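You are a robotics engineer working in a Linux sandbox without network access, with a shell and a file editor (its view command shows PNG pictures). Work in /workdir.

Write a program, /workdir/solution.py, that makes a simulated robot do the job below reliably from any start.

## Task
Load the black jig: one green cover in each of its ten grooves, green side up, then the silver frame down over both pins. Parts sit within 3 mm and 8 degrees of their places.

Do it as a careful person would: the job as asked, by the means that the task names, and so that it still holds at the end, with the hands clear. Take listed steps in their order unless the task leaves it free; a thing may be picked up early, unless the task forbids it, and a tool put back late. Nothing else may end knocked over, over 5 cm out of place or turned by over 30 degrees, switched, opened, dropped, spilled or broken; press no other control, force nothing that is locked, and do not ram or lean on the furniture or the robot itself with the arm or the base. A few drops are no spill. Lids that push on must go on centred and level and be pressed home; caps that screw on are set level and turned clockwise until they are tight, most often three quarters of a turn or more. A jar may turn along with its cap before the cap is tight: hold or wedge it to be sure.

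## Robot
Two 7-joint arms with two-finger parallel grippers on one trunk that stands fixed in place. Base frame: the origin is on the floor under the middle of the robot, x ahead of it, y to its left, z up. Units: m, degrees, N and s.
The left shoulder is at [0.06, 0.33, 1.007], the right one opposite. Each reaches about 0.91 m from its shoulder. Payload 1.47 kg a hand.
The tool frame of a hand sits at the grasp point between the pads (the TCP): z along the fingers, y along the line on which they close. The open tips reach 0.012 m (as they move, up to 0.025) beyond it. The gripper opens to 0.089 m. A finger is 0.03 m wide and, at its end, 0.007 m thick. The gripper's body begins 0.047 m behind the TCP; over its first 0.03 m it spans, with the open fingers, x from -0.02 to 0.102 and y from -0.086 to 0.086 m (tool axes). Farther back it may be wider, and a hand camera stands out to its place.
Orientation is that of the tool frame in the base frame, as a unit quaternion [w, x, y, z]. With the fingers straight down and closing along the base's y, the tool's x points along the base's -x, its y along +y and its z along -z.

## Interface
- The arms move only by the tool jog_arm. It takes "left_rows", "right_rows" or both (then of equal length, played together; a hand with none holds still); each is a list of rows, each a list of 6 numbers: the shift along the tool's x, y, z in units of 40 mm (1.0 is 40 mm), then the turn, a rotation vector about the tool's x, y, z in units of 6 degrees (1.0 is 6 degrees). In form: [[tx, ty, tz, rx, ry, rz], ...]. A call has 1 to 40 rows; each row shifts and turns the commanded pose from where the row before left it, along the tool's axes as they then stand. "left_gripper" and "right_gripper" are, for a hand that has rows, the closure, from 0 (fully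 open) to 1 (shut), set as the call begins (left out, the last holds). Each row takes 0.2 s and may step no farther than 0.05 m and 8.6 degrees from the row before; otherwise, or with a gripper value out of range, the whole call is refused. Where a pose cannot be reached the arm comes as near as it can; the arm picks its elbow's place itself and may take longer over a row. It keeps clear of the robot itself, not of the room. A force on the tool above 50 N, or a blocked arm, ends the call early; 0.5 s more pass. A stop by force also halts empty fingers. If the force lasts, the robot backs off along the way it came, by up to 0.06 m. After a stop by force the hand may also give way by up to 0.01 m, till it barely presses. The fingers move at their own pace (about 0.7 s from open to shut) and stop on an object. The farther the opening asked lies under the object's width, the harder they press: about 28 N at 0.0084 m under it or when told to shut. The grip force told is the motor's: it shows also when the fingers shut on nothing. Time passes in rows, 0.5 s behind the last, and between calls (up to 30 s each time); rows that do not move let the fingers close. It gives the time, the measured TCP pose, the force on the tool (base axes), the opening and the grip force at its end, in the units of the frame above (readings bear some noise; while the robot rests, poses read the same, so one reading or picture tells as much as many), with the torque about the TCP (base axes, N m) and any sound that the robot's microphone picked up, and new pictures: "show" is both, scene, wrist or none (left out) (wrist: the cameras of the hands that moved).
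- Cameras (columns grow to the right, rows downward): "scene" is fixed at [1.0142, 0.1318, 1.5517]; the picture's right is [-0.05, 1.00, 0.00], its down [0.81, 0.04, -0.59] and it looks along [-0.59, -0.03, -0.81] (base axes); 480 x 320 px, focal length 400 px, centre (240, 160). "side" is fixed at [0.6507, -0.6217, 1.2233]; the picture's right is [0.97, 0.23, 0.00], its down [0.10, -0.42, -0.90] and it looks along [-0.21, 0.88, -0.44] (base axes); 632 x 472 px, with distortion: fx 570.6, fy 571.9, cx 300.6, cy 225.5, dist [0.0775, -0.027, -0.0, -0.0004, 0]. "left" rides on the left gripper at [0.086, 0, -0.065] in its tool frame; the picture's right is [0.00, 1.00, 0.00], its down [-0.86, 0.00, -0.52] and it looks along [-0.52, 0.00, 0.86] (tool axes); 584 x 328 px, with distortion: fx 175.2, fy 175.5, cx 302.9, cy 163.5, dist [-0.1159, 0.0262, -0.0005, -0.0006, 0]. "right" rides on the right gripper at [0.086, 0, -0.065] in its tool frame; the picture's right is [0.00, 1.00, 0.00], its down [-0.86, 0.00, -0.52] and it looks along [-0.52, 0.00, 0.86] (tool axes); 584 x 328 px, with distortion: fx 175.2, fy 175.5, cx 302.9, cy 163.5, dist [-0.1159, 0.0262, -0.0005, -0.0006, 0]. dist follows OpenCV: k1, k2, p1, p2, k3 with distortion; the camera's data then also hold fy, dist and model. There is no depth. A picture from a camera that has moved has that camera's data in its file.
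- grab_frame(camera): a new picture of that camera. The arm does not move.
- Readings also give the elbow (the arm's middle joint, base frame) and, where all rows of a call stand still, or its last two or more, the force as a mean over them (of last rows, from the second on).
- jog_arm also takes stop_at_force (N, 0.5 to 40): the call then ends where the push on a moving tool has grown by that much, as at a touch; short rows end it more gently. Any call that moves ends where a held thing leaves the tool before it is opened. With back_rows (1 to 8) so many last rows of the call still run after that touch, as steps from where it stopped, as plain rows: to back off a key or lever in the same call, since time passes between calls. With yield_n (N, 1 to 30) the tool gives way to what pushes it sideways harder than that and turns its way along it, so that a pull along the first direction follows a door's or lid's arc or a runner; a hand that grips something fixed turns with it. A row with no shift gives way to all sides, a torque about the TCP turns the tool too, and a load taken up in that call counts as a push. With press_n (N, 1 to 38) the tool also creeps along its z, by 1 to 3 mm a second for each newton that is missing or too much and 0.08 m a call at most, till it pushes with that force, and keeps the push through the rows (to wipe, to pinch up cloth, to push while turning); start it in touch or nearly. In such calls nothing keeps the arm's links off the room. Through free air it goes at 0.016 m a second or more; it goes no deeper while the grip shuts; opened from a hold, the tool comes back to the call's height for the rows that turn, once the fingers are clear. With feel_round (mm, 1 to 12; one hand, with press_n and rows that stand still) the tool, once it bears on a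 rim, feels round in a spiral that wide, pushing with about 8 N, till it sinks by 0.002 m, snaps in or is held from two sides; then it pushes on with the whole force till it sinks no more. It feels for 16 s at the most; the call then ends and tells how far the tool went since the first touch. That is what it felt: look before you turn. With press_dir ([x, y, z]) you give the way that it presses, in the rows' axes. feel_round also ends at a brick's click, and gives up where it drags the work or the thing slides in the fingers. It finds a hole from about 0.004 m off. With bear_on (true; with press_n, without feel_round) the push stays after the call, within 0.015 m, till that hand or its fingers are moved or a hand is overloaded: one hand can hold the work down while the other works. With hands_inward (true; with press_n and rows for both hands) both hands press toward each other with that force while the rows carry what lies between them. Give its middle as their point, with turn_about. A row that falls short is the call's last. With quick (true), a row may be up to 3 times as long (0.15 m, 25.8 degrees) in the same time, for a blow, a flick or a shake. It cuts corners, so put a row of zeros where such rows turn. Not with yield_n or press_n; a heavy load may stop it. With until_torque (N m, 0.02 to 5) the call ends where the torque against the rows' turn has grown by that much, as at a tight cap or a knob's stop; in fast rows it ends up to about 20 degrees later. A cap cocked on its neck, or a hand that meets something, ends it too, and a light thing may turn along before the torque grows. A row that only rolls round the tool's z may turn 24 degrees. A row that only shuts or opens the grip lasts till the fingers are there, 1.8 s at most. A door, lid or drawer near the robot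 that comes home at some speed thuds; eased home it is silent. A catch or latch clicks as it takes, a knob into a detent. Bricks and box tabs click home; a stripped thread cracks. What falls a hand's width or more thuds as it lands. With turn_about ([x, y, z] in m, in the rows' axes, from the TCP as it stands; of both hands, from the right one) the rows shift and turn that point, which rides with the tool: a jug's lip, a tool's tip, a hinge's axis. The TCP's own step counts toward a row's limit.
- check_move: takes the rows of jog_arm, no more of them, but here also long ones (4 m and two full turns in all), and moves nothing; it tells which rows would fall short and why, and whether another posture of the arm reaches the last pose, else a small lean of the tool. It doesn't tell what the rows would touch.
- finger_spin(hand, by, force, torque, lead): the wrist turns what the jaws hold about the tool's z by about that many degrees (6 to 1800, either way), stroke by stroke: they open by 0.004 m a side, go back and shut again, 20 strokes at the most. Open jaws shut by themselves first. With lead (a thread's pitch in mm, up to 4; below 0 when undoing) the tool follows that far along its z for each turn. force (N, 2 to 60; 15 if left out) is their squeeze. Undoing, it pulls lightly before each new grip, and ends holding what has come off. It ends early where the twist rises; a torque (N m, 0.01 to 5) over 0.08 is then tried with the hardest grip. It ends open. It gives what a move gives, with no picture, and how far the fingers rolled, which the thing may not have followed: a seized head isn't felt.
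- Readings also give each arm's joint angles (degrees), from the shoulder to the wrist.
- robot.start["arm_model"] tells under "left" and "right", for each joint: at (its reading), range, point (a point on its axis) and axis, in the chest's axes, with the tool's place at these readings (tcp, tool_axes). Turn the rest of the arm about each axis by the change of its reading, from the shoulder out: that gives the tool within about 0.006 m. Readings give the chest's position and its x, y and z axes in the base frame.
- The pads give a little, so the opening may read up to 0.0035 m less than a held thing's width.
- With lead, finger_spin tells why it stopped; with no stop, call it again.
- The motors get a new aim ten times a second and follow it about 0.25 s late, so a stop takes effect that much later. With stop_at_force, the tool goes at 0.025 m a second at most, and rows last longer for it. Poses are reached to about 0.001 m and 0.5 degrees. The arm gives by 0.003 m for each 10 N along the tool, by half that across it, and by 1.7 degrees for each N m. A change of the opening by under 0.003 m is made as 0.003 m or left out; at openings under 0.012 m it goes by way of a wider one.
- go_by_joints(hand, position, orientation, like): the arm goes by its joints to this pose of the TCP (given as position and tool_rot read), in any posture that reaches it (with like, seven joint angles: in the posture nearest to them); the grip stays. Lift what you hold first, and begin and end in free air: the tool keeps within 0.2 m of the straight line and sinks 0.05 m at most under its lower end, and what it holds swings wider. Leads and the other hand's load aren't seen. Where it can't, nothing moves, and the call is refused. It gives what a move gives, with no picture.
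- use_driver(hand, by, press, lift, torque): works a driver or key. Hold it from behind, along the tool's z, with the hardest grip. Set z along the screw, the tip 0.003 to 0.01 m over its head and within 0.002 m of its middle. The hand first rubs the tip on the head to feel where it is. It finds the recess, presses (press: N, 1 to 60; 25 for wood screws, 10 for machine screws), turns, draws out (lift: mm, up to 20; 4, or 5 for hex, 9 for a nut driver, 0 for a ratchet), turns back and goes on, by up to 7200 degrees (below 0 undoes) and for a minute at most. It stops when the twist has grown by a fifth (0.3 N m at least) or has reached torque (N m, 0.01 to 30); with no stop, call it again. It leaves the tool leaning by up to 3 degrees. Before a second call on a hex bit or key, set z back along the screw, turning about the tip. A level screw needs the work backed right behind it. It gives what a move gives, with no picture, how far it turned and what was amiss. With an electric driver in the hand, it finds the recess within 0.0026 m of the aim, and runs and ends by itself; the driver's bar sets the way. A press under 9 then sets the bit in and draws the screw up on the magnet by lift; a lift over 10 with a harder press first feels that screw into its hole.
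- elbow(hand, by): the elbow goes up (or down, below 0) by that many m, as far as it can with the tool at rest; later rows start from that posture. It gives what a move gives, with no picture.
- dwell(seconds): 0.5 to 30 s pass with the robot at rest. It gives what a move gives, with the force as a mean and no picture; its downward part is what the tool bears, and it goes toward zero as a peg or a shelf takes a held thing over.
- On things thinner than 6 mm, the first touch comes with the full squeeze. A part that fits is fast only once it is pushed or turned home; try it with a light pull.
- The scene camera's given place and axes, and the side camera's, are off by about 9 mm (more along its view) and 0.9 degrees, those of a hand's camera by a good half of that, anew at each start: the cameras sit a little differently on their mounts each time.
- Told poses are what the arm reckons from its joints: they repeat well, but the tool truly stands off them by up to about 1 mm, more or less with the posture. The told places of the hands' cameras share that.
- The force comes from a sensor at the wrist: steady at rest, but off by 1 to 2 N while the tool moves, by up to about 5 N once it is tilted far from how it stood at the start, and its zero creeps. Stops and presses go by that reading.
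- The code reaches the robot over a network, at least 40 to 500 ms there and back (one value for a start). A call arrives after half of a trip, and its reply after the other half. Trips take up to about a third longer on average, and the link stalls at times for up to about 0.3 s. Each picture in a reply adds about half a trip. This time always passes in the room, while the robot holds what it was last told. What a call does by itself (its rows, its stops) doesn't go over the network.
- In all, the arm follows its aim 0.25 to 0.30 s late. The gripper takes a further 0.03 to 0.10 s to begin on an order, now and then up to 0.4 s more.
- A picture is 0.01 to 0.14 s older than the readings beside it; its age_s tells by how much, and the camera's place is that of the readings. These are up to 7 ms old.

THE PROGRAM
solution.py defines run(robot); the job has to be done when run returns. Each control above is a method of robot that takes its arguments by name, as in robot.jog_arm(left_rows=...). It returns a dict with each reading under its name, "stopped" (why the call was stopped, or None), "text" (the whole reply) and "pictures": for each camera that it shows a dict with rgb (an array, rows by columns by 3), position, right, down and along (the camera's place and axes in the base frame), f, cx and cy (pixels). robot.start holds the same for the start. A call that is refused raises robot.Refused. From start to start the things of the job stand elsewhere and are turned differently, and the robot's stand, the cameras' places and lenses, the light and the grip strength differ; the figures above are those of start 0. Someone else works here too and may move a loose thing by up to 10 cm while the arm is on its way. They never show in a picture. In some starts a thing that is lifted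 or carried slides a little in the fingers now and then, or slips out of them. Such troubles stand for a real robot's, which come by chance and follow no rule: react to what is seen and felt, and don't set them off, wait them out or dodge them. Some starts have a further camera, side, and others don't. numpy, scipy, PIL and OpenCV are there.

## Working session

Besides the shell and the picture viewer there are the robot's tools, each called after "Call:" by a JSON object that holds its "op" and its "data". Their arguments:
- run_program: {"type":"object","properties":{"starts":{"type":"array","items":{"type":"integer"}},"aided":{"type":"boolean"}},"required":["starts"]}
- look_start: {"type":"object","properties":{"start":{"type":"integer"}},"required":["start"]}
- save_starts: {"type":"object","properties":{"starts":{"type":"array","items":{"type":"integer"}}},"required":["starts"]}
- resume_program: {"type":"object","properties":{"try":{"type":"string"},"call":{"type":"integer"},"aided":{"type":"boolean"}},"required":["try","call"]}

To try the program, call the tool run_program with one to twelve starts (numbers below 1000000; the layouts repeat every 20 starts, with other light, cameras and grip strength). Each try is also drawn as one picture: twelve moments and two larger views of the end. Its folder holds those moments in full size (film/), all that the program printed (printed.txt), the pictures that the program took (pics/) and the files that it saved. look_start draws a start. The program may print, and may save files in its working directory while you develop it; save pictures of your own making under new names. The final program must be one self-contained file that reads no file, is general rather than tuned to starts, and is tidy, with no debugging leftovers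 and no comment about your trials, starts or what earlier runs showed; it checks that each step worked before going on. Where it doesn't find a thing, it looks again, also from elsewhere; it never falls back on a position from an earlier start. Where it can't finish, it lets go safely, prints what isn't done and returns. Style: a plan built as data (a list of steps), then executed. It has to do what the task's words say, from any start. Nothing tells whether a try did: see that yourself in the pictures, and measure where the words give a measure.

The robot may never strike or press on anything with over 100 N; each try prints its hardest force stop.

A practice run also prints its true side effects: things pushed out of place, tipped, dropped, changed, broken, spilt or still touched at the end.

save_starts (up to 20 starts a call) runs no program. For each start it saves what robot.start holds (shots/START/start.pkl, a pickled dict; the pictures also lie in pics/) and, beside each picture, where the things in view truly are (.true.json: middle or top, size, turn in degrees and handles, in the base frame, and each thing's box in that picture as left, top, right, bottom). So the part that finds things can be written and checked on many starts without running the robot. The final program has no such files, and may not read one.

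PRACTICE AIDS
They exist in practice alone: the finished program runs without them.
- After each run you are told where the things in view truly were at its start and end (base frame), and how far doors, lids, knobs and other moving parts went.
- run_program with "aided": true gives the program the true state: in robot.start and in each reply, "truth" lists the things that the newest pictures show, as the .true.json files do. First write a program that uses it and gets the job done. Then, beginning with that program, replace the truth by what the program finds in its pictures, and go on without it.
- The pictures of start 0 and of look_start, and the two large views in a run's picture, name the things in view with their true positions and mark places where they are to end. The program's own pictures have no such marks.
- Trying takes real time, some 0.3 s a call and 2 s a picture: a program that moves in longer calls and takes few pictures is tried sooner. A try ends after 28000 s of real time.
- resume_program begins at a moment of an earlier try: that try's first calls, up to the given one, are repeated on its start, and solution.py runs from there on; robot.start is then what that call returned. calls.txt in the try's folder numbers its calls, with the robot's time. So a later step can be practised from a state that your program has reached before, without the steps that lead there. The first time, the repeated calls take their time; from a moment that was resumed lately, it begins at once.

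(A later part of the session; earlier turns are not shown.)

Call:
{"op": "run_program", "data": {"starts": [73,74,75,76,77,78,79,80,81,82,83,84]}}

```text
start 73: the program ran to its end; ended at 736 s after 337 calls; force stops 0; side effects: none; picture: runs/033_start73/film.png
truly, at the start (base frame, m): black grooved jig middle [0.702, 0.3, 0.777], turned 106.0 degrees; green cover middle [0.559, 0.369, 0.774], turned 3.0 degrees; green cover middle [0.559, 0.329, 0.774], turned 5.0 degrees; green cover middle [0.561, 0.289, 0.774], turned 5.0 degrees; green cover middle [0.564, 0.248, 0.774], turned 3.0 degrees; green cover middle [0.565, 0.208, 0.774], turned 0.0 degrees; green cover middle [0.569, 0.168, 0.774], turned 3.0 degrees; green cover middle [0.57, 0.128, 0.774], turned 5.0 degrees; green cover middle [0.572, 0.089, 0.774], turned 3.0 degrees; green cover middle [0.574, 0.049, 0.774], turned 1.0 degrees; green cover middle [0.577, 0.008, 0.774], turned 0.0 degrees; hold-down frame middle [0.744, 0.057, 0.764], turned -114.0 degrees; ribbed cover rest middle [0.567, 0.188, 0.766], turned -87.0 degrees; plastic cover middle [0.798, 0.48, 0.776], turned -90.0 degrees; plastic cover middle [0.813, 0.48, 0.776], turned -90.0 degrees; plastic cover middle [0.828, 0.48, 0.776], turned -90.0 degrees
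truly, at the end (base frame, m): black grooved jig middle [0.698, 0.373, 0.777], turned 107.0 degrees; green cover middle [0.68, 0.437, 0.776], turned 16.0 degrees; green cover middle [0.683, 0.423, 0.776], turned 17.0 degrees; green cover middle [0.689, 0.409, 0.776], turned 16.0 degrees; green cover middle [0.692, 0.394, 0.776], turned 17.0 degrees; green cover middle [0.697, 0.38, 0.776], turned 16.0 degrees; green cover middle [0.701, 0.366, 0.776], turned 16.0 degrees; green cover middle [0.703, 0.351, 0.776], turned 17.0 degrees; green cover middle [0.708, 0.337, 0.776], turned 16.0 degrees; green cover middle [0.712, 0.323, 0.776], turned 16.0 degrees; green cover middle [0.717, 0.309, 0.776], turned 16.0 degrees; hold-down frame middle [0.699, 0.372, 0.782], turned -73.0 degrees; ribbed cover rest middle [0.567, 0.188, 0.766], turned -87.0 degrees
truly, parts that move: press lever turns from 0 (shut) to 80 (open) degrees: -0 at the start, -0 to -0 on the way, -0 at the end; press ram slides from 0 (shut) to 28 (open) mm: 0 at the start, 0 to 0 on the way, 0 at the end; roller wheel turns from 0 (shut) to 360 (open) degrees: 0.4 at the start, 0.4 to 0.4 on the way, 0.4 at the end; plus-one key slides from 0 (shut) to 2 (open) mm: -0 at the start, -0 to -0 on the way, -0 at the end; clear key slides from 0 (shut) to 2 (open) mm: -0 at the start, -0 to -0 on the way, -0 at the end
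seat cover 4: the left hand was stopped (stopped in row 5 (left hand): the held thing left the tool; the commanded pose is now the measured one)
Done: ten covers are seated and the frame is down over both pins.

start 74: the program ran to its end; ended at 1366 s after 561 calls; force stops 0; side effects: none; picture: runs/033_start74/film.png
truly, at the start (base frame, m): black grooved jig middle [0.75, 0.18, 0.777], turned -90.0 degrees; green cover middle [0.604, 0.304, 0.774], turned 0.0 degrees; green cover middle [0.602, 0.265, 0.774], turned 2.0 degrees; green cover middle [0.602, 0.224, 0.774], turned 3.0 degrees; green cover middle [0.603, 0.183, 0.774], turned 0.0 degrees; green cover middle [0.602, 0.143, 0.774], turned -2.0 degrees; green cover middle [0.604, 0.103, 0.774], turned 0.0 degrees; green cover middle [0.603, 0.063, 0.774], turned 3.0 degrees; green cover middle [0.603, 0.024, 0.774], turned 0.0 degrees; green cover middle [0.603, -0.016, 0.774], turned -2.0 degrees; green cover middle [0.604, -0.057, 0.774], turned -2.0 degrees; hold-down frame middle [0.773, -0.082, 0.764], turned -90.0 degrees; ribbed cover rest middle [0.603, 0.124, 0.766], turned -90.0 degrees
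truly, at the end (base frame, m): black grooved jig middle [0.755, 0.179, 0.777], turned -88.0 degrees; green cover middle [0.753, 0.245, 0.776], turned 2.0 degrees; green cover middle [0.753, 0.231, 0.776], turned 2.0 degrees; green cover middle [0.751, 0.216, 0.776], turned 2.0 degrees; green cover middle [0.754, 0.201, 0.776], turned 2.0 degrees; green cover middle [0.752, 0.187, 0.776], turned 3.0 degrees; green cover middle [0.754, 0.172, 0.776], turned 2.0 degrees; green cover middle [0.755, 0.157, 0.776], turned 2.0 degrees; green cover middle [0.755, 0.142, 0.776], turned 2.0 degrees; green cover middle [0.756, 0.128, 0.776], turned 2.0 degrees; green cover middle [0.757, 0.113, 0.776], turned 3.0 degrees; hold-down frame middle [0.751, 0.179, 0.79], turned -90.0 degrees
truly, parts that move: roller wheel turns from 0 (shut) to 360 (open) degrees: 0.4 at the start, 0.4 to 0.4 on the way, 0.4 at the end; press ram slides from 0 (shut) to 28 (open) mm: 0 at the start, 0 to 0 on the way, 0 at the end; clear key slides from 0 (shut) to 2 (open) mm: -0 at the start, -0 to -0 on the way, -0 at the end; plus-one key slides from 0 (shut) to 2 (open) mm: -0 at the start, -0 to -0 on the way, -0 at the end
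put the frame over the pins: the left hand was stopped (stopped in row 5 (left hand): the held thing left the tool; the commanded pose is now the measured one)
put the frame over the pins: the frame is not seated
put the frame over the pins: the frame is not where it was
put the frame over the pins: the frame is not where it was
put the frame over the pins: the frame is not where it was
put the frame over the pins: the frame is not where it was
put the frame over the pins: the frame is not where it was
put the frame over the pins: the frame is not where it was
put the frame over the pins: the frame is not where it was
put the frame over the pins: the frame is not where it was
put the frame over the pins: the frame is not where it was
put the frame over the pins: the frame is not where it was
put the frame over the pins: the frame is not where it was
put the frame over the pins: the frame is not where it was
put the frame over the pins: the frame is not where it was
put the frame over the pins: the frame is not where it was
Not done: put the frame over the pins; take the hands clear

start 75: the program ran to its end; ended at 586 s after 310 calls; force stops 0; side effects: none; picture: runs/033_start75/film.png
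truly, at the start (base frame, m): black grooved jig middle [0.603, 0.191, 0.777], turned 108.0 degrees; green cover middle [0.471, 0.114, 0.774], turned -1.0 degrees; green cover middle [0.468, 0.075, 0.774], turned 1.0 degrees; green cover middle [0.467, 0.034, 0.774], turned 1.0 degrees; green cover middle [0.467, -0.007, 0.774], turned -1.0 degrees; green cover middle [0.466, -0.047, 0.774], turned -4.0 degrees; green cover middle [0.467, -0.087, 0.774], turned -1.0 degrees; green cover middle [0.465, -0.127, 0.774], turned 1.0 degrees; green cover middle [0.464, -0.166, 0.774], turned -1.0 degrees; green cover middle [0.463, -0.206, 0.774], turned -3.0 degrees; green cover middle [0.464, -0.247, 0.774], turned -4.0 degrees; hold-down frame middle [0.566, -0.04, 0.764], turned -96.0 degrees; ribbed cover rest middle [0.466, -0.066, 0.766], turned -91.0 degrees; press lever middle [0.809, -0.17, 1.078], turned to -0.0 degrees (shut 0.0, open 80.0)
truly, at the end (base frame, m): black grooved jig middle [0.603, 0.191, 0.777], turned 108.0 degrees; green cover middle [0.582, 0.254, 0.776], turned 18.0 degrees; green cover middle [0.587, 0.24, 0.776], turned 17.0 degrees; green cover middle [0.592, 0.226, 0.776], turned 18.0 degrees; green cover middle [0.597, 0.212, 0.776], turned 18.0 degrees; green cover middle [0.601, 0.198, 0.776], turned 18.0 degrees; green cover middle [0.605, 0.184, 0.776], turned 18.0 degrees; green cover middle [0.61, 0.17, 0.776], turned 17.0 degrees; green cover middle [0.615, 0.156, 0.776], turned 17.0 degrees; green cover middle [0.62, 0.142, 0.776], turned 17.0 degrees; green cover middle [0.624, 0.127, 0.776], turned 18.0 degrees; hold-down frame middle [0.603, 0.191, 0.782], turned -73.0 degrees; plastic cover middle [0.699, 0.494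, 0.776], turned -94.0 degrees; plastic cover middle [0.713, 0.492, 0.776], turned -94.0 degrees; plastic cover middle [0.728, 0.491, 0.776], turned -94.0 degrees; plastic cover middle [0.698, 0.33, 0.776], turned -90.0 degrees
truly, parts that move: press lever turns from 0 (shut) to 80 (open) degrees: -0 at the start, -0 to -0 on the way, -0 at the end; roller wheel turns from 0 (shut) to 360 (open) degrees: 0.4 at the start, 0.4 to 0.4 on the way, 0.4 at the end; press ram slides from 0 (shut) to 28 (open) mm: 0 at the start, 0 to 0 on the way, 0 at the end; clear key slides from 0 (shut) to 2 (open) mm: -0 at the start, -0 to -0 on the way, -0 at the end; top small drawer unit drawer slides from 0 (shut) to 315 (open) mm: 0 at the start, 0 to 0 on the way, 0 at the end; plus-one key slides from 0 (shut) to 2 (open) mm: -0 at the start, -0 to -0 on the way, -0 at the end
Done: ten covers are seated and the frame is down over both pins.

start 76: the program ran to its end; ended at 541 s after 324 calls; force stops 0; side effects: none; picture: runs/033_start76/film.png
truly, at the start (base frame, m): black grooved jig middle [0.589, 0.001, 0.777], turned -84.0 degrees; green cover middle [0.487, 0.125, 0.774], turned -4.0 degrees; green cover middle [0.482, 0.085, 0.774], turned -2.0 degrees; green cover middle [0.479, 0.045, 0.774], turned -2.0 degrees; green cover middle [0.477, 0.004, 0.774], turned -4.0 degrees; green cover middle [0.473, -0.036, 0.774], turned -7.0 degrees; green cover middle [0.472, -0.076, 0.774], turned -4.0 degrees; green cover middle [0.468, -0.116, 0.774], turned -2.0 degrees; green cover middle [0.465, -0.154, 0.774], turned -5.0 degrees; green cover middle [0.462, -0.195, 0.774], turned -6.0 degrees; green cover middle [0.46, -0.235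, 0.774], turned -7.0 degrees; hold-down frame middle [0.61, -0.231, 0.764], turned 61.0 degrees; ribbed cover rest middle [0.473, -0.055, 0.766], turned -95.0 degrees; plastic cover middle [0.698, 0.28, 0.776], turned -90.0 degrees; press lever middle [0.809, -0.22, 1.078], turned to -0.0 degrees (shut 0.0, open 80.0); hand roller middle [0.71, 0.062, 0.772], turned -90.0 degrees
truly, at the end (base frame, m): black grooved jig middle [0.589, 0.001, 0.777], turned -84.0 degrees; green cover middle [0.583, 0.067, 0.776], turned 6.0 degrees; green cover middle [0.583, 0.053, 0.776], turned 7.0 degrees; green cover middle [0.585, 0.038, 0.776], turned 6.0 degrees; green cover middle [0.586, 0.023, 0.776], turned 6.0 degrees; green cover middle [0.589, 0.008, 0.776], turned 6.0 degrees; green cover middle [0.589, -0.006, 0.776], turned 6.0 degrees; green cover middle [0.591, -0.021, 0.776], turned 6.0 degrees; green cover middle [0.593, -0.036, 0.776], turned 6.0 degrees; green cover middle [0.595, -0.051, 0.776], turned 7.0 degrees; green cover middle [0.598, -0.065, 0.776], turned 6.0 degrees; hold-down frame middle [0.589, 0.001, 0.782], turned 96.0 degrees; plastic cover middle [0.699, 0.444, 0.776], turned -94.0 degrees; plastic cover middle [0.713, 0.442, 0.776], turned -94.0 degrees; plastic cover middle [0.728, 0.441, 0.776], turned -94.0 degrees; plastic cover middle [0.743, 0.442, 0.776], turned -94.0 degrees
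truly, parts that move: press lever turns from 0 (shut) to 80 (open) degrees: -0 at the start, -0 to -0 on the way, -0 at the end; roller wheel turns from 0 (shut) to 360 (open) degrees: 0.4 at the start, 0.4 to 0.4 on the way, 0.4 at the end; press ram slides from 0 (shut) to 28 (open) mm: 0 at the start, 0 to 0 on the way, 0 at the end; clear key slides from 0 (shut) to 2 (open) mm: -0 at the start, -0 to -0 on the way, -0 at the end
seat cover 4: the cover is not where it was
Done: ten covers are seated and the frame is down over both pins.

start 77: the program ran to its end; ended at 511 s after 307 calls; force stops 0; side effects: none; picture: runs/033_start77/film.png
truly, at the start (base frame, m): black grooved jig middle [0.65, 0.23, 0.777], turned -90.0 degrees; green cover middle [0.512, 0.331, 0.774], turned 2.0 degrees; green cover middle [0.511, 0.292, 0.774], turned 4.0 degrees; green cover middle [0.512, 0.251, 0.774], turned 4.0 degrees; green cover middle [0.514, 0.21, 0.774], turned 1.0 degrees; green cover middle [0.514, 0.17, 0.774], turned -1.0 degrees; green cover middle [0.517, 0.13, 0.774], turned 1.0 degrees; green cover middle [0.517, 0.09, 0.774], turned 4.0 degrees; green cover middle [0.518, 0.051, 0.774], turned 1.0 degrees; green cover middle [0.519, 0.011, 0.774], turned 0.0 degrees; green cover middle [0.521, -0.03, 0.774], turned -1.0 degrees; hold-down frame middle [0.674, -0.027, 0.764], turned -58.0 degrees; ribbed cover rest middle [0.516, 0.151, 0.766], turned -89.0 degrees
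truly, at the end (base frame, m): black grooved jig middle [0.65, 0.23, 0.777], turned -90.0 degrees; green cover middle [0.651, 0.297, 0.776], turned -1.0 degrees; green cover middle [0.65, 0.282, 0.776], turned 0.0 degrees; green cover middle [0.65, 0.267, 0.776], turned 0.0 degrees; green cover middle [0.649, 0.252, 0.776], turned 0.0 degrees; green cover middle [0.65, 0.238, 0.776], turned 0.0 degrees; green cover middle [0.65, 0.223, 0.776], turned 1.0 degrees; green cover middle [0.65, 0.208, 0.776], turned 0.0 degrees; green cover middle [0.649, 0.193, 0.776], turned 0.0 degrees; green cover middle [0.65, 0.178, 0.776], turned 1.0 degrees; green cover middle [0.65, 0.163, 0.776], turned 0.0 degrees; hold-down frame middle [0.65, 0.231, 0.782], turned -90.0 degrees
truly, parts that move: press lever turns from 0 (shut) to 80 (open) degrees: -0 at the start, -0 to -0 on the way, -0 at the end; press ram slides from 0 (shut) to 28 (open) mm: 0 at the start, 0 to 0 on the way, 0 at the end; roller wheel turns from 0 (shut) to 360 (open) degrees: 0.4 at the start, 0.4 to 0.4 on the way, 0.4 at the end; plus-one key slides from 0 (shut) to 2 (open) mm: -0 at the start, -0 to -0 on the way, -0 at the end; clear key slides from 0 (shut) to 2 (open) mm: -0 at the start, -0 to -0 on the way, -0 at the end
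Done: ten covers are seated and the frame is down over both pins.

start 78: the program ran to its end; ended at 534 s after 300 calls; force stops 0; side effects: none; picture: runs/033_start78/film.png
truly, at the start (base frame, m): black grooved jig middle [0.75, 0.13, 0.777], turned -90.0 degrees; green cover middle [0.635, 0.248, 0.774], turned 0.0 degrees; green cover middle [0.633, 0.208, 0.774], turned 2.0 degrees; green cover middle [0.633, 0.168, 0.774], turned 2.0 degrees; green cover middle [0.633, 0.127, 0.774], turned -1.0 degrees; green cover middle [0.633, 0.087, 0.774], turned -3.0 degrees; green cover middle [0.634, 0.047, 0.774], turned -1.0 degrees; green cover middle [0.633, 0.007, 0.774], turned 2.0 degrees; green cover middle [0.632, -0.032, 0.774], turned -1.0 degrees; green cover middle [0.632, -0.072, 0.774], turned -2.0 degrees; green cover middle [0.632, -0.113, 0.774], turned -3.0 degrees; hold-down frame middle [0.754, -0.118, 0.764], turned -89.0 degrees; ribbed cover rest middle [0.633, 0.067, 0.766], turned -91.0 degrees
truly, at the end (base frame, m): black grooved jig middle [0.75, 0.13, 0.777], turned -90.0 degrees; green cover middle [0.749, 0.197, 0.776], turned 1.0 degrees; green cover middle [0.75, 0.181, 0.776], turned 0.0 degrees; green cover middle [0.75, 0.167, 0.776], turned 0.0 degrees; green cover middle [0.75, 0.153, 0.776], turned 0.0 degrees; green cover middle [0.751, 0.137, 0.776], turned 0.0 degrees; green cover middle [0.75, 0.123, 0.776], turned 0.0 degrees; green cover middle [0.749, 0.108, 0.776], turned 0.0 degrees; green cover middle [0.748, 0.093, 0.776], turned 0.0 degrees; green cover middle [0.75, 0.078, 0.776], turned 1.0 degrees; green cover middle [0.75, 0.063, 0.776], turned -1.0 degrees; hold-down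 frame middle [0.75, 0.129, 0.782], turned -90.0 degrees
truly, parts that move: roller wheel turns from 0 (shut) to 360 (open) degrees: 0.4 at the start, 0.4 to 0.4 on the way, 0.4 at the end; press ram slides from 0 (shut) to 28 (open) mm: 0 at the start, 0 to 0 on the way, 0 at the end; press lever turns from 0 (shut) to 80 (open) degrees: -0 at the start, -0 to -0 on the way, -0 at the end; clear key slides from 0 (shut) to 2 (open) mm: -0 at the start, -0 to -0 on the way, -0 at the end
Done: ten covers are seated and the frame is down over both pins.

start 79: the program ran to its end; ended at 586 s after 304 calls; force stops 0; side effects: none; picture: runs/033_start79/film.png
truly, at the start (base frame, m): black grooved jig middle [0.651, 0.276, 0.777], turned -95.0 degrees; green cover middle [0.507, 0.333, 0.774], turned 0.0 degrees; green cover middle [0.505, 0.294, 0.774], turned 2.0 degrees; green cover middle [0.505, 0.253, 0.774], turned 2.0 degrees; green cover middle [0.505, 0.212, 0.774], turned -1.0 degrees; green cover middle [0.504, 0.172, 0.774], turned -3.0 degrees; green cover middle [0.505, 0.132, 0.774], turned -1.0 degrees; green cover middle [0.504, 0.092, 0.774], turned 2.0 degrees; green cover middle [0.504, 0.053, 0.774], turned -1.0 degrees; green cover middle [0.503, 0.013, 0.774], turned -2.0 degrees; green cover middle [0.504, -0.028, 0.774], turned -3.0 degrees; hold-down frame middle [0.679, -0.085, 0.764], turned -85.0 degrees; ribbed cover rest middle [0.505, 0.153, 0.766], turned -91.0 degrees
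truly, at the end (base frame, m): black grooved jig middle [0.651, 0.276, 0.777], turned -95.0 degrees; green cover middle [0.658, 0.342, 0.776], turned -5.0 degrees; green cover middle [0.655, 0.327, 0.776], turned -5.0 degrees; green cover middle [0.655, 0.312, 0.776], turned -5.0 degrees; green cover middle [0.653, 0.298, 0.776], turned -6.0 degrees; green cover middle [0.651, 0.283, 0.776], turned -5.0 degrees; green cover middle [0.65, 0.268, 0.776], turned -5.0 degrees; green cover middle [0.649, 0.253, 0.776], turned -6.0 degrees; green cover middle [0.647, 0.239, 0.776], turned -5.0 degrees; green cover middle [0.646, 0.224, 0.776], turned -5.0 degrees; green cover middle [0.645, 0.209, 0.776], turned -6.0 degrees; hold-down frame middle [0.651, 0.275, 0.782], turned 85.0 degrees; ribbed cover rest middle [0.505, 0.153, 0.766], turned -91.0 degrees
truly, parts that move: press lever turns from 0 (shut) to 80 (open) degrees: -0 at the start, -0 to -0 on the way, -0 at the end; press ram slides from 0 (shut) to 28 (open) mm: 0 at the start, 0 to 0 on the way, 0 at the end; roller wheel turns from 0 (shut) to 360 (open) degrees: 0.4 at the start, 0.4 to 0.4 on the way, 0.4 at the end; clear key slides from 0 (shut) to 2 (open) mm: -0 at the start, -0 to -0 on the way, -0 at the end; plus-one key slides from 0 (shut) to 2 (open) mm: -0 at the start, -0 to -0 on the way, -0 at the end
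Done: ten covers are seated and the frame is down over both pins.

start 80: the program ran to its end; ended at 482 s after 297 calls; force stops 0; side effects: none; picture: runs/033_start80/film.png
truly, at the start (base frame, m): black grooved jig middle [0.708, 0.221, 0.777], turned -75.0 degrees; green cover middle [0.584, 0.225, 0.774], turned -4.0 degrees; green cover middle [0.579, 0.186, 0.774], turned -2.0 degrees; green cover middle [0.576, 0.146, 0.774], turned -2.0 degrees; green cover middle [0.574, 0.105, 0.774], turned -5.0 degrees; green cover middle [0.57, 0.065, 0.774], turned -7.0 degrees; green cover middle [0.568, 0.024, 0.774], turned -5.0 degrees; green cover middle [0.564, -0.016, 0.774], turned -2.0 degrees; green cover middle [0.561, -0.054, 0.774], turned -5.0 degrees; green cover middle [0.558, -0.094, 0.774], turned -6.0 degrees; green cover middle [0.556, -0.135, 0.774], turned -7.0 degrees; hold-down frame middle [0.692, -0.022, 0.764], turned 82.0 degrees; ribbed cover rest middle [0.569, 0.045, 0.766], turned -95.0 degrees; plastic cover middle [0.798, 0.38, 0.776], turned -90.0 degrees; plastic cover middle [0.813, 0.381, 0.776], turned -90.0 degrees; plastic cover middle [0.828, 0.381, 0.776], turned -90.0 degrees
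truly, at the end (base frame, m): black grooved jig middle [0.708, 0.221, 0.777], turned -75.0 degrees; green cover middle [0.69, 0.286, 0.776], turned 15.0 degrees; green cover middle [0.694, 0.271, 0.776], turned 15.0 degrees; green cover middle [0.699, 0.257, 0.776], turned 16.0 degrees; green cover middle [0.703, 0.243, 0.776], turned 14.0 degrees; green cover middle [0.706, 0.229, 0.776], turned 15.0 degrees; green cover middle [0.71, 0.215, 0.776], turned 15.0 degrees; green cover middle [0.714, 0.2, 0.776], turned 15.0 degrees; green cover middle [0.718, 0.186, 0.776], turned 15.0 degrees; green cover middle [0.721, 0.171, 0.776], turned 16.0 degrees; green cover middle [0.725, 0.157, 0.776], turned 15.0 degrees; hold-down frame middle [0.708, 0.222, 0.782], turned 105.0 degrees
truly, parts that move: roller wheel turns from 0 (shut) to 360 (open) degrees: 0.4 at the start, 0.4 to 0.4 on the way, 0.4 at the end; press ram slides from 0 (shut) to 28 (open) mm: 0 at the start, 0 to 0 on the way, 0 at the end; press lever turns from 0 (shut) to 80 (open) degrees: -0 at the start, -0 to -0 on the way, -0 at the end; clear key slides from 0 (shut) to 2 (open) mm: -0 at the start, -0 to -0 on the way, -0 at the end; plus-one key slides from 0 (shut) to 2 (open) mm: -0 at the start, -0 to -0 on the way, -0 at the end
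Done: ten covers are seated and the frame is down over both pins.

start 81: the program ran to its end; ended at 940 s after 399 calls; force stops 0; side effects: none; picture: runs/033_start81/film.png
truly, at the start (base frame, m): black grooved jig middle [0.62, 0.224, 0.777], turned 177.0 degrees; green cover middle [0.59, 0.139, 0.774], turned -3.0 degrees; green cover middle [0.586, 0.099, 0.774], turned -1.0 degrees; green cover middle [0.584, 0.059, 0.774], turned -1.0 degrees; green cover middle [0.582, 0.018, 0.774], turned -3.0 degrees; green cover middle [0.579, -0.022, 0.774], turned -6.0 degrees; green cover middle [0.578, -0.062, 0.774], turned -3.0 degrees; green cover middle [0.575, -0.102, 0.774], turned -1.0 degrees; green cover middle [0.573, -0.141, 0.774], turned -4.0 degrees; green cover middle [0.571, -0.181, 0.774], turned -5.0 degrees; green cover middle [0.569, -0.222, 0.774], turned -6.0 degrees; hold-down frame middle [0.722, -0.165, 0.764], turned -63.0 degrees; ribbed cover rest middle [0.579, -0.041, 0.766], turned -94.0 degrees
truly, at the end (base frame, m): black grooved jig middle [0.62, 0.224, 0.777], turned 177.0 degrees; green cover middle [0.687, 0.219, 0.776], turned -93.0 degrees; green cover middle [0.672, 0.22, 0.776], turned -93.0 degrees; green cover middle [0.657, 0.22, 0.776], turned -93.0 degrees; green cover middle [0.642, 0.224, 0.776], turned -94.0 degrees; green cover middle [0.628, 0.225, 0.776], turned -93.0 degrees; green cover middle [0.613, 0.225, 0.776], turned -94.0 degrees; green cover middle [0.553, 0.227, 0.776], turned -93.0 degrees; green cover middle [0.598, 0.226, 0.776], turned -94.0 degrees; green cover middle [0.583, 0.225, 0.776], turned -93.0 degrees; green cover middle [0.569, 0.226, 0.776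], turned 86.0 degrees; hold-down frame middle [0.62, 0.224, 0.782], turned -4.0 degrees
truly, parts that move: roller wheel turns from 0 (shut) to 360 (open) degrees: 0.4 at the start, 0.4 to 0.4 on the way, 0.4 at the end; press ram slides from 0 (shut) to 28 (open) mm: 0 at the start, 0 to 0 on the way, 0 at the end; press lever turns from 0 (shut) to 80 (open) degrees: -0 at the start, -0 to -0 on the way, -0 at the end; clear key slides from 0 (shut) to 2 (open) mm: -0 at the start, -0 to -0 on the way, -0 at the end; top small drawer unit drawer slides from 0 (shut) to 315 (open) mm: 0 at the start, 0 to 0 on the way, 0 at the end
calibrate the left hand: the left camera's pictures of the jig do not agree
seat cover 7: the left hand did not get where it was sent
Done: ten covers are seated and the frame is down over both pins.

start 82: the program ran to its end; ended at 516 s after 316 calls; force stops 0; side effects: none; picture: runs/033_start82/film.png
truly, at the start (base frame, m): black grooved jig middle [0.65, 0.08, 0.777], turned -90.0 degrees; green cover middle [0.51, 0.171, 0.774], turned 5.0 degrees; green cover middle [0.512, 0.131, 0.774], turned 7.0 degrees; green cover middle [0.515, 0.091, 0.774], turned 7.0 degrees; green cover middle [0.52, 0.05, 0.774], turned 5.0 degrees; green cover middle [0.523, 0.01, 0.774], turned 3.0 degrees; green cover middle [0.527, -0.03, 0.774], turned 5.0 degrees; green cover middle [0.53, -0.07, 0.774], turned 8.0 degrees; green cover middle [0.534, -0.109, 0.774], turned 5.0 degrees; green cover middle [0.537, -0.149, 0.774], turned 3.0 degrees; green cover middle [0.541, -0.189, 0.774], turned 3.0 degrees; hold-down frame middle [0.674, -0.18, 0.764], turned -60.0 degrees; ribbed cover rest middle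 [0.525, -0.009, 0.766], turned -85.0 degrees; plastic cover middle [0.748, 0.33, 0.776], turned -90.0 degrees; plastic cover middle [0.763, 0.331, 0.776], turned -90.0 degrees; plastic cover middle [0.778, 0.331, 0.776], turned -90.0 degrees
truly, at the end (base frame, m): black grooved jig middle [0.65, 0.08, 0.777], turned -90.0 degrees; green cover middle [0.651, 0.146, 0.776], turned 0.0 degrees; green cover middle [0.652, 0.132, 0.776], turned 0.0 degrees; green cover middle [0.651, 0.117, 0.776], turned 0.0 degrees; green cover middle [0.651, 0.102, 0.776], turned 0.0 degrees; green cover middle [0.65, 0.087, 0.776], turned 0.0 degrees; green cover middle [0.65, 0.073, 0.776], turned 0.0 degrees; green cover middle [0.65, 0.058, 0.776], turned 0.0 degrees; green cover middle [0.65, 0.043, 0.776], turned 0.0 degrees; green cover middle [0.649, 0.028, 0.776], turned -1.0 degrees; green cover middle [0.65, 0.013, 0.776], turned 1.0 degrees; hold-down frame middle [0.651, 0.08, 0.782], turned 90.0 degrees; plastic cover middle [0.749, 0.494, 0.776], turned -94.0 degrees
truly, parts that move: press lever turns from 0 (shut) to 80 (open) degrees: -0 at the start, -0 to -0 on the way, -0 at the end; roller wheel turns from 0 (shut) to 360 (open) degrees: 0.4 at the start, 0.4 to 0.4 on the way, 0.4 at the end; press ram slides from 0 (shut) to 28 (open) mm: 0 at the start, 0 to 0 on the way, 0 at the end; clear key slides from 0 (shut) to 2 (open) mm: -0 at the start, -0 to -0 on the way, -0 at the end; plus-one key slides from 0 (shut) to 2 (open) mm: -0 at the start, -0 to -0 on the way, -0 at the end
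Done: ten covers are seated and the frame is down over both pins.

start 83: the program ran to its end; ended at 507 s after 311 calls; force stops 0; side effects: none; picture: runs/033_start83/film.png
truly, at the start (base frame, m): black grooved jig middle [0.75, 0.23, 0.777], turned -90.0 degrees; green cover middle [0.635, 0.32, 0.774], turned 5.0 degrees; green cover middle [0.637, 0.28, 0.774], turned 7.0 degrees; green cover middle [0.64, 0.24, 0.774], turned 7.0 degrees; green cover middle [0.644, 0.199, 0.774], turned 4.0 degrees; green cover middle [0.646, 0.159, 0.774], turned 2.0 degrees; green cover middle [0.651, 0.119, 0.774], turned 4.0 degrees; green cover middle [0.653, 0.079, 0.774], turned 7.0 degrees; green cover middle [0.656, 0.041, 0.774], turned 4.0 degrees; green cover middle [0.659, 0.0, 0.774], turned 3.0 degrees; green cover middle [0.663, -0.04, 0.774], turned 2.0 degrees; hold-down frame middle [0.766, -0.036, 0.764], turned 95.0 degrees; ribbed cover rest middle [0.649, 0.14, 0.766], turned -86.0 degrees
truly, at the end (base frame, m): black grooved jig middle [0.75, 0.23, 0.777], turned -90.0 degrees; green cover middle [0.751, 0.296, 0.776], turned 0.0 degrees; green cover middle [0.75, 0.282, 0.776], turned 1.0 degrees; green cover middle [0.749, 0.266, 0.776], turned 0.0 degrees; green cover middle [0.75, 0.252, 0.776], turned -1.0 degrees; green cover middle [0.75, 0.238, 0.776], turned 0.0 degrees; green cover middle [0.75, 0.222, 0.776], turned -1.0 degrees; green cover middle [0.75, 0.208, 0.776], turned 1.0 degrees; green cover middle [0.75, 0.193, 0.776], turned -1.0 degrees; green cover middle [0.751, 0.178, 0.776], turned 0.0 degrees; green cover middle [0.751, 0.163, 0.776], turned 0.0 degrees; hold-down frame middle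 [0.751, 0.23, 0.782], turned 90.0 degrees
truly, parts that move: press lever turns from 0 (shut) to 80 (open) degrees: -0 at the start, -0 to -0 on the way, -0 at the end; press ram slides from 0 (shut) to 28 (open) mm: 0 at the start, 0 to 0 on the way, 0 at the end; roller wheel turns from 0 (shut) to 360 (open) degrees: 0.4 at the start, 0.4 to 0.4 on the way, 0.4 at the end; plus-one key slides from 0 (shut) to 2 (open) mm: -0 at the start, -0 to -0 on the way, -0 at the end; clear key slides from 0 (shut) to 2 (open) mm: -0 at the start, -0 to -0 on the way, -0 at the end
Done: ten covers are seated and the frame is down over both pins.

start 84: the program ran to its end; ended at 513 s after 304 calls; force stops 0; side effects: none; picture: runs/033_start84/film.png
truly, at the start (base frame, m): black grooved jig middle [0.65, 0.08, 0.777], turned -90.0 degrees; green cover middle [0.559, 0.117, 0.774], turned -1.0 degrees; green cover middle [0.557, 0.077, 0.774], turned 1.0 degrees; green cover middle [0.556, 0.037, 0.774], turned 1.0 degrees; green cover middle [0.556, -0.004, 0.774], turned -1.0 degrees; green cover middle [0.555, -0.044, 0.774], turned -3.0 degrees; green cover middle [0.556, -0.084, 0.774], turned -1.0 degrees; green cover middle [0.554, -0.124, 0.774], turned 2.0 degrees; green cover middle [0.553, -0.163, 0.774], turned -1.0 degrees; green cover middle [0.553, -0.203, 0.774], turned -3.0 degrees; green cover middle [0.553, -0.244, 0.774], turned -3.0 degrees; hold-down frame middle [0.676, -0.148, 0.764], turned -115.0 degrees; ribbed cover rest middle [0.555, -0.064, 0.766], turned -91.0 degrees
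truly, at the end (base frame, m): black grooved jig middle [0.65, 0.08, 0.777], turned -90.0 degrees; green cover middle [0.65, 0.147, 0.776], turned 0.0 degrees; green cover middle [0.65, 0.132, 0.776], turned 0.0 degrees; green cover middle [0.65, 0.117, 0.776], turned 0.0 degrees; green cover middle [0.649, 0.102, 0.776], turned 0.0 degrees; green cover middle [0.651, 0.088, 0.776], turned 1.0 degrees; green cover middle [0.651, 0.073, 0.776], turned 1.0 degrees; green cover middle [0.651, 0.058, 0.776], turned 0.0 degrees; green cover middle [0.65, 0.043, 0.776], turned 0.0 degrees; green cover middle [0.65, 0.028, 0.776], turned 0.0 degrees; green cover middle [0.651, 0.014, 0.776], turned -1.0 degrees; hold-down frame middle [0.65, 0.079, 0.782], turned -90.0 degrees; plastic cover middle [0.749, 0.494, 0.776], turned -94.0 degrees
truly, parts that move: roller wheel turns from 0 (shut) to 360 (open) degrees: 0.4 at the start, 0.4 to 0.4 on the way, 0.4 at the end; press ram slides from 0 (shut) to 28 (open) mm: 0 at the start, 0 to 0 on the way, 0 at the end; press lever turns from 0 (shut) to 80 (open) degrees: -0 at the start, -0 to -0 on the way, -0 at the end; clear key slides from 0 (shut) to 2 (open) mm: -0 at the start, -0 to -0 on the way, -0 at the end; plus-one key slides from 0 (shut) to 2 (open) mm: -0 at the start, -0 to -0 on the way, -0 at the end; top small drawer unit drawer slides from 0 (shut) to 315 (open) mm: 0 at the start, 0 to 0 on the way, 0 at the end
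Done: ten covers are seated and the frame is down over both pins.
```

View /workdir/runs/033_start74/film.png

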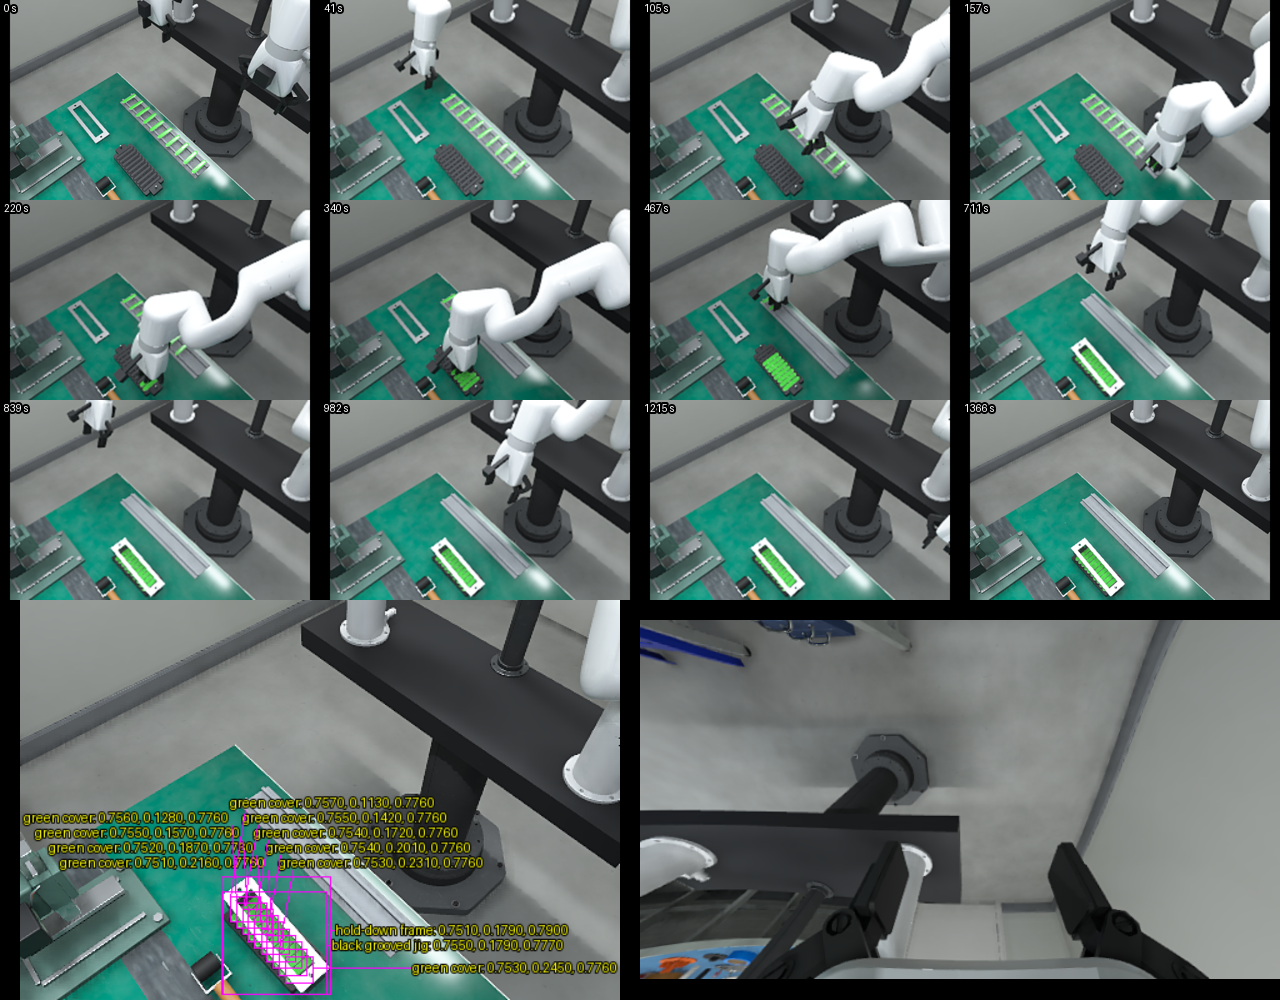

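```bash
cd /workdir; ls runs/033_start74 runs/033_start74/film; ls runs/033_start74/pics | wc -l; ls runs/033_start74/pics | grep png | awk 'NR>55' | tr '\n' ' '; sed -n 270,345p runs/033_start74/calls.txt | cut -c1-120 | paste - - - | column -t; cat dbg.py
```

```text
runs/033_start74:
calls.txt
film
film.png
pics
printed.txt
solution.py

runs/033_start74/film:
00_0s.png
01_41s.png
02_105s.png
03_157s.png
04_220s.png
05_340s.png
06_467s.png
07_711s.png
08_839s.png
09_982s.png
10_1215s.png
11_1366s.png
320
280_left.png 283_left.png 291_left.png 294_left.png 305_left.png 309_left.png 317_left.png 320_left.png 322_left.png 326_left.png 329_left.png 346_right.png 348_right.png 351_right.png 353_right.png 358_left.png 361_left.png 365_left.png 376_left.png 378_left.png 390_left.png 395_left.png 398_left.png 400_left.png 402_left.png 404_left.png 407_left.png 409_left.png 412_left.png 414_left.png 418_right.png 420_right.png 423_left.png 425_left.png 428_left.png 431_right.png 434_left.png 436_left.png 438_left.png 443_right.png 446_left.png 448_left.png 450_left.png 452_left.png 457_left.png 460_left.png 462_left.png 465_right.png 468_left.png 470_left.png 472_left.png 476_left.png 478_left.png 481_right.png 484_left.png 486_left.png 488_left.png 493_left.png 496_right.png 499_left.png 501_left.png 503_left.png 506_right.png 510_left.png 512_left.png 514_left.png 520_left.png 522_left.png 524_left.png 526_left.png 528_left.png 533_left.png 535_left.png 537_left.png 539_left.png 543_right.png 545_right.png 548_left.png 551_left.png 553_left.png 556_right.png 559_left.png 561_left.png 563_left.png 566_right.png 569_left.png 572_left.png 574_left.png 577_right.png 580_left.png 582_left.png 584_left.png 588_left.png 590_left.png 592_left.png 596_right.png 599_left.png 601_left.png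 603_left.png 606_left.png 608_left.png 611_right.png 614_left.png 616_left.png 619_left.png exec(open('clean.py').read())
import pickle,glob,sys
from PIL import Image
class Rb: pass
def load(run):
    run=glob.glob(f'runs/{run}*')[0] if not run.startswith('runs') else run
    D=pickle.load(open(run+'/views.pkl','rb')); rb=Rb(); rb.start=D['start']
    out=[]
    for d in D['views']:
        lens=Hand(rb,d['hand']).lens; lens.mount=d['mount']
        v=View(d['rgb'],lens,d['tool'],d['opening']); v.d=d; out.append(v)
    return out
NAMES={"jig": "black grooved jig", "frame": "hold-down frame", "cover": "green cover", "upturned cover": "green cover"}
def true(v,shape):
    return [level(*t['centre'][:2],t['foot_top_z'][0],t['yaw']) for t in v.d['truth'] if t['name']==NAMES[shape.name]]
def draw(v,items,scale=5,margin=14,radius=3,size=None):
    im=cv2.resize(v.d['rgb'],None,fx=scale,fy=scale,interpolation=cv2.INTER_CUBIC); allp=[]
    for shape,pose in items:
        e=find_edges(v,shape,pose,radius); px=v.project(moved(pose,np.c_[shape.outline[:,:2],np.full(len(shape.outline),shape.height)])); allp.append(px)
        P=lambda p: tuple(np.round((p+0.5)*scale-0.5).astype(int).tolist())
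        for p,s in zip(px,e.shown): cv2.circle(im,P(p),1,(255,0,0) if s else (0,0,255),-1)
        for p in e.pixels: cv2.circle(im,P(p),1,(255,255,0),-1)
    a=np.vstack(allp); lo=np.maximum(a.min(0)-margin,0).astype(int)*scale; hi=(a.max(0)+margin).astype(int)*scale
    return Image.fromarray(im[lo[1]:hi[1],lo[0]:hi[0]])
def sheet(ims,out='m.png',width=1700):
    x=y=h=0; pos=[]
    for i in ims:
        if x+i.size[0]>width and x: x=0;y+=h+4;h=0
        pos.append((x,y)); x+=i.size[0]+4; h=max(h,i.size[1])
    W=Image.new('RGB',(min(width,max(p[0]+i.size[0] for p,i in zip(pos,ims))),y+h))
    for p,i in zip(pos,ims): W.paste(i,p)
    W.save(out)
def raw(v,s=1.45): return Image.fromarray(cv2.resize(v.d['rgb'],None,fx=s,fy=s,interpolation=cv2.INTER_CUBIC))bash: column: command not found
```

```bash
cd /workdir; cat runs/033_start74/pics/378_left.json; echo; awk 'NR>=296 && NR<=372 {printf "%s:%s ", $1,$2}' runs/033_start74/calls.txt; echo; python3 - <<'EOF'
from PIL import Image, ImageDraw
names="329_left 358_left 361_left 365_left 376_left 378_left 390_left 395_left 398_left 400_left 402_left 404_left".split()
W=Image.new('RGB',(584*3,328*4))
for i,n in enumerate(names):
    im=Image.open(f'runs/033_start74/pics/{n}.png').convert('RGB'); ImageDraw.Draw(im).text((5,5),n,fill=(255,255,0)); W.paste(im,(584*(i%3),328*(i//3)))
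W.save('m.png')
EOF
```

```text
{"position": [0.7916, 0.2675, 0.9326], "right": [-0.0158, -0.9999, 0.0001], "down": [-0.9985, 0.0157, 0.0522], "along": [-0.0522, 0.0008, -0.9986], "f": 175.2, "cx": 302.9, "cy": 163.5, "fy": 175.5, "dist": [-0.1159, 0.0262, -0.0005, -0.0006, 0], "model": "radial", "age_s": 0.031}
296:583.8 297:586.0 298:587.3 299:588.7 300:593.3 301:597.0 302:598.1 303:603.5 304:604.7 305:608.2 306:609.4 307:612.9 308:614.1 309:619.4 310:623.7 311:625.8 312:629.8 313:630.9 314:635.4 315:637.4 316:638.5 317:641.1 318:644.0 319:645.2 320:647.4 321:651.6 322:653.0 323:654.4 324:655.9 325:657.3 326:658.7 327:660.6 328:662.6 329:665.8 330:666.9 331:669.0 332:670.1 333:671.8 334:673.2 335:674.5 336:675.9 337:677.2 338:683.0 339:685.0 340:686.8 341:689.2 342:691.1 343:692.3 344:694.2 345:698.0 346:702.3 347:704.9 348:706.1 349:711.4 350:712.6 351:718.7 352:719.8 353:723.5 354:724.6 355:728.0 356:729.3 357:735.4 358:739.3 359:740.5 360:746.7 361:747.9 362:751.5 363:752.6 364:756.0 365:757.2 366:762.5 367:764.6 368:768.5 369:769.6 370:774.5 371:775.7 372:780.4 
```

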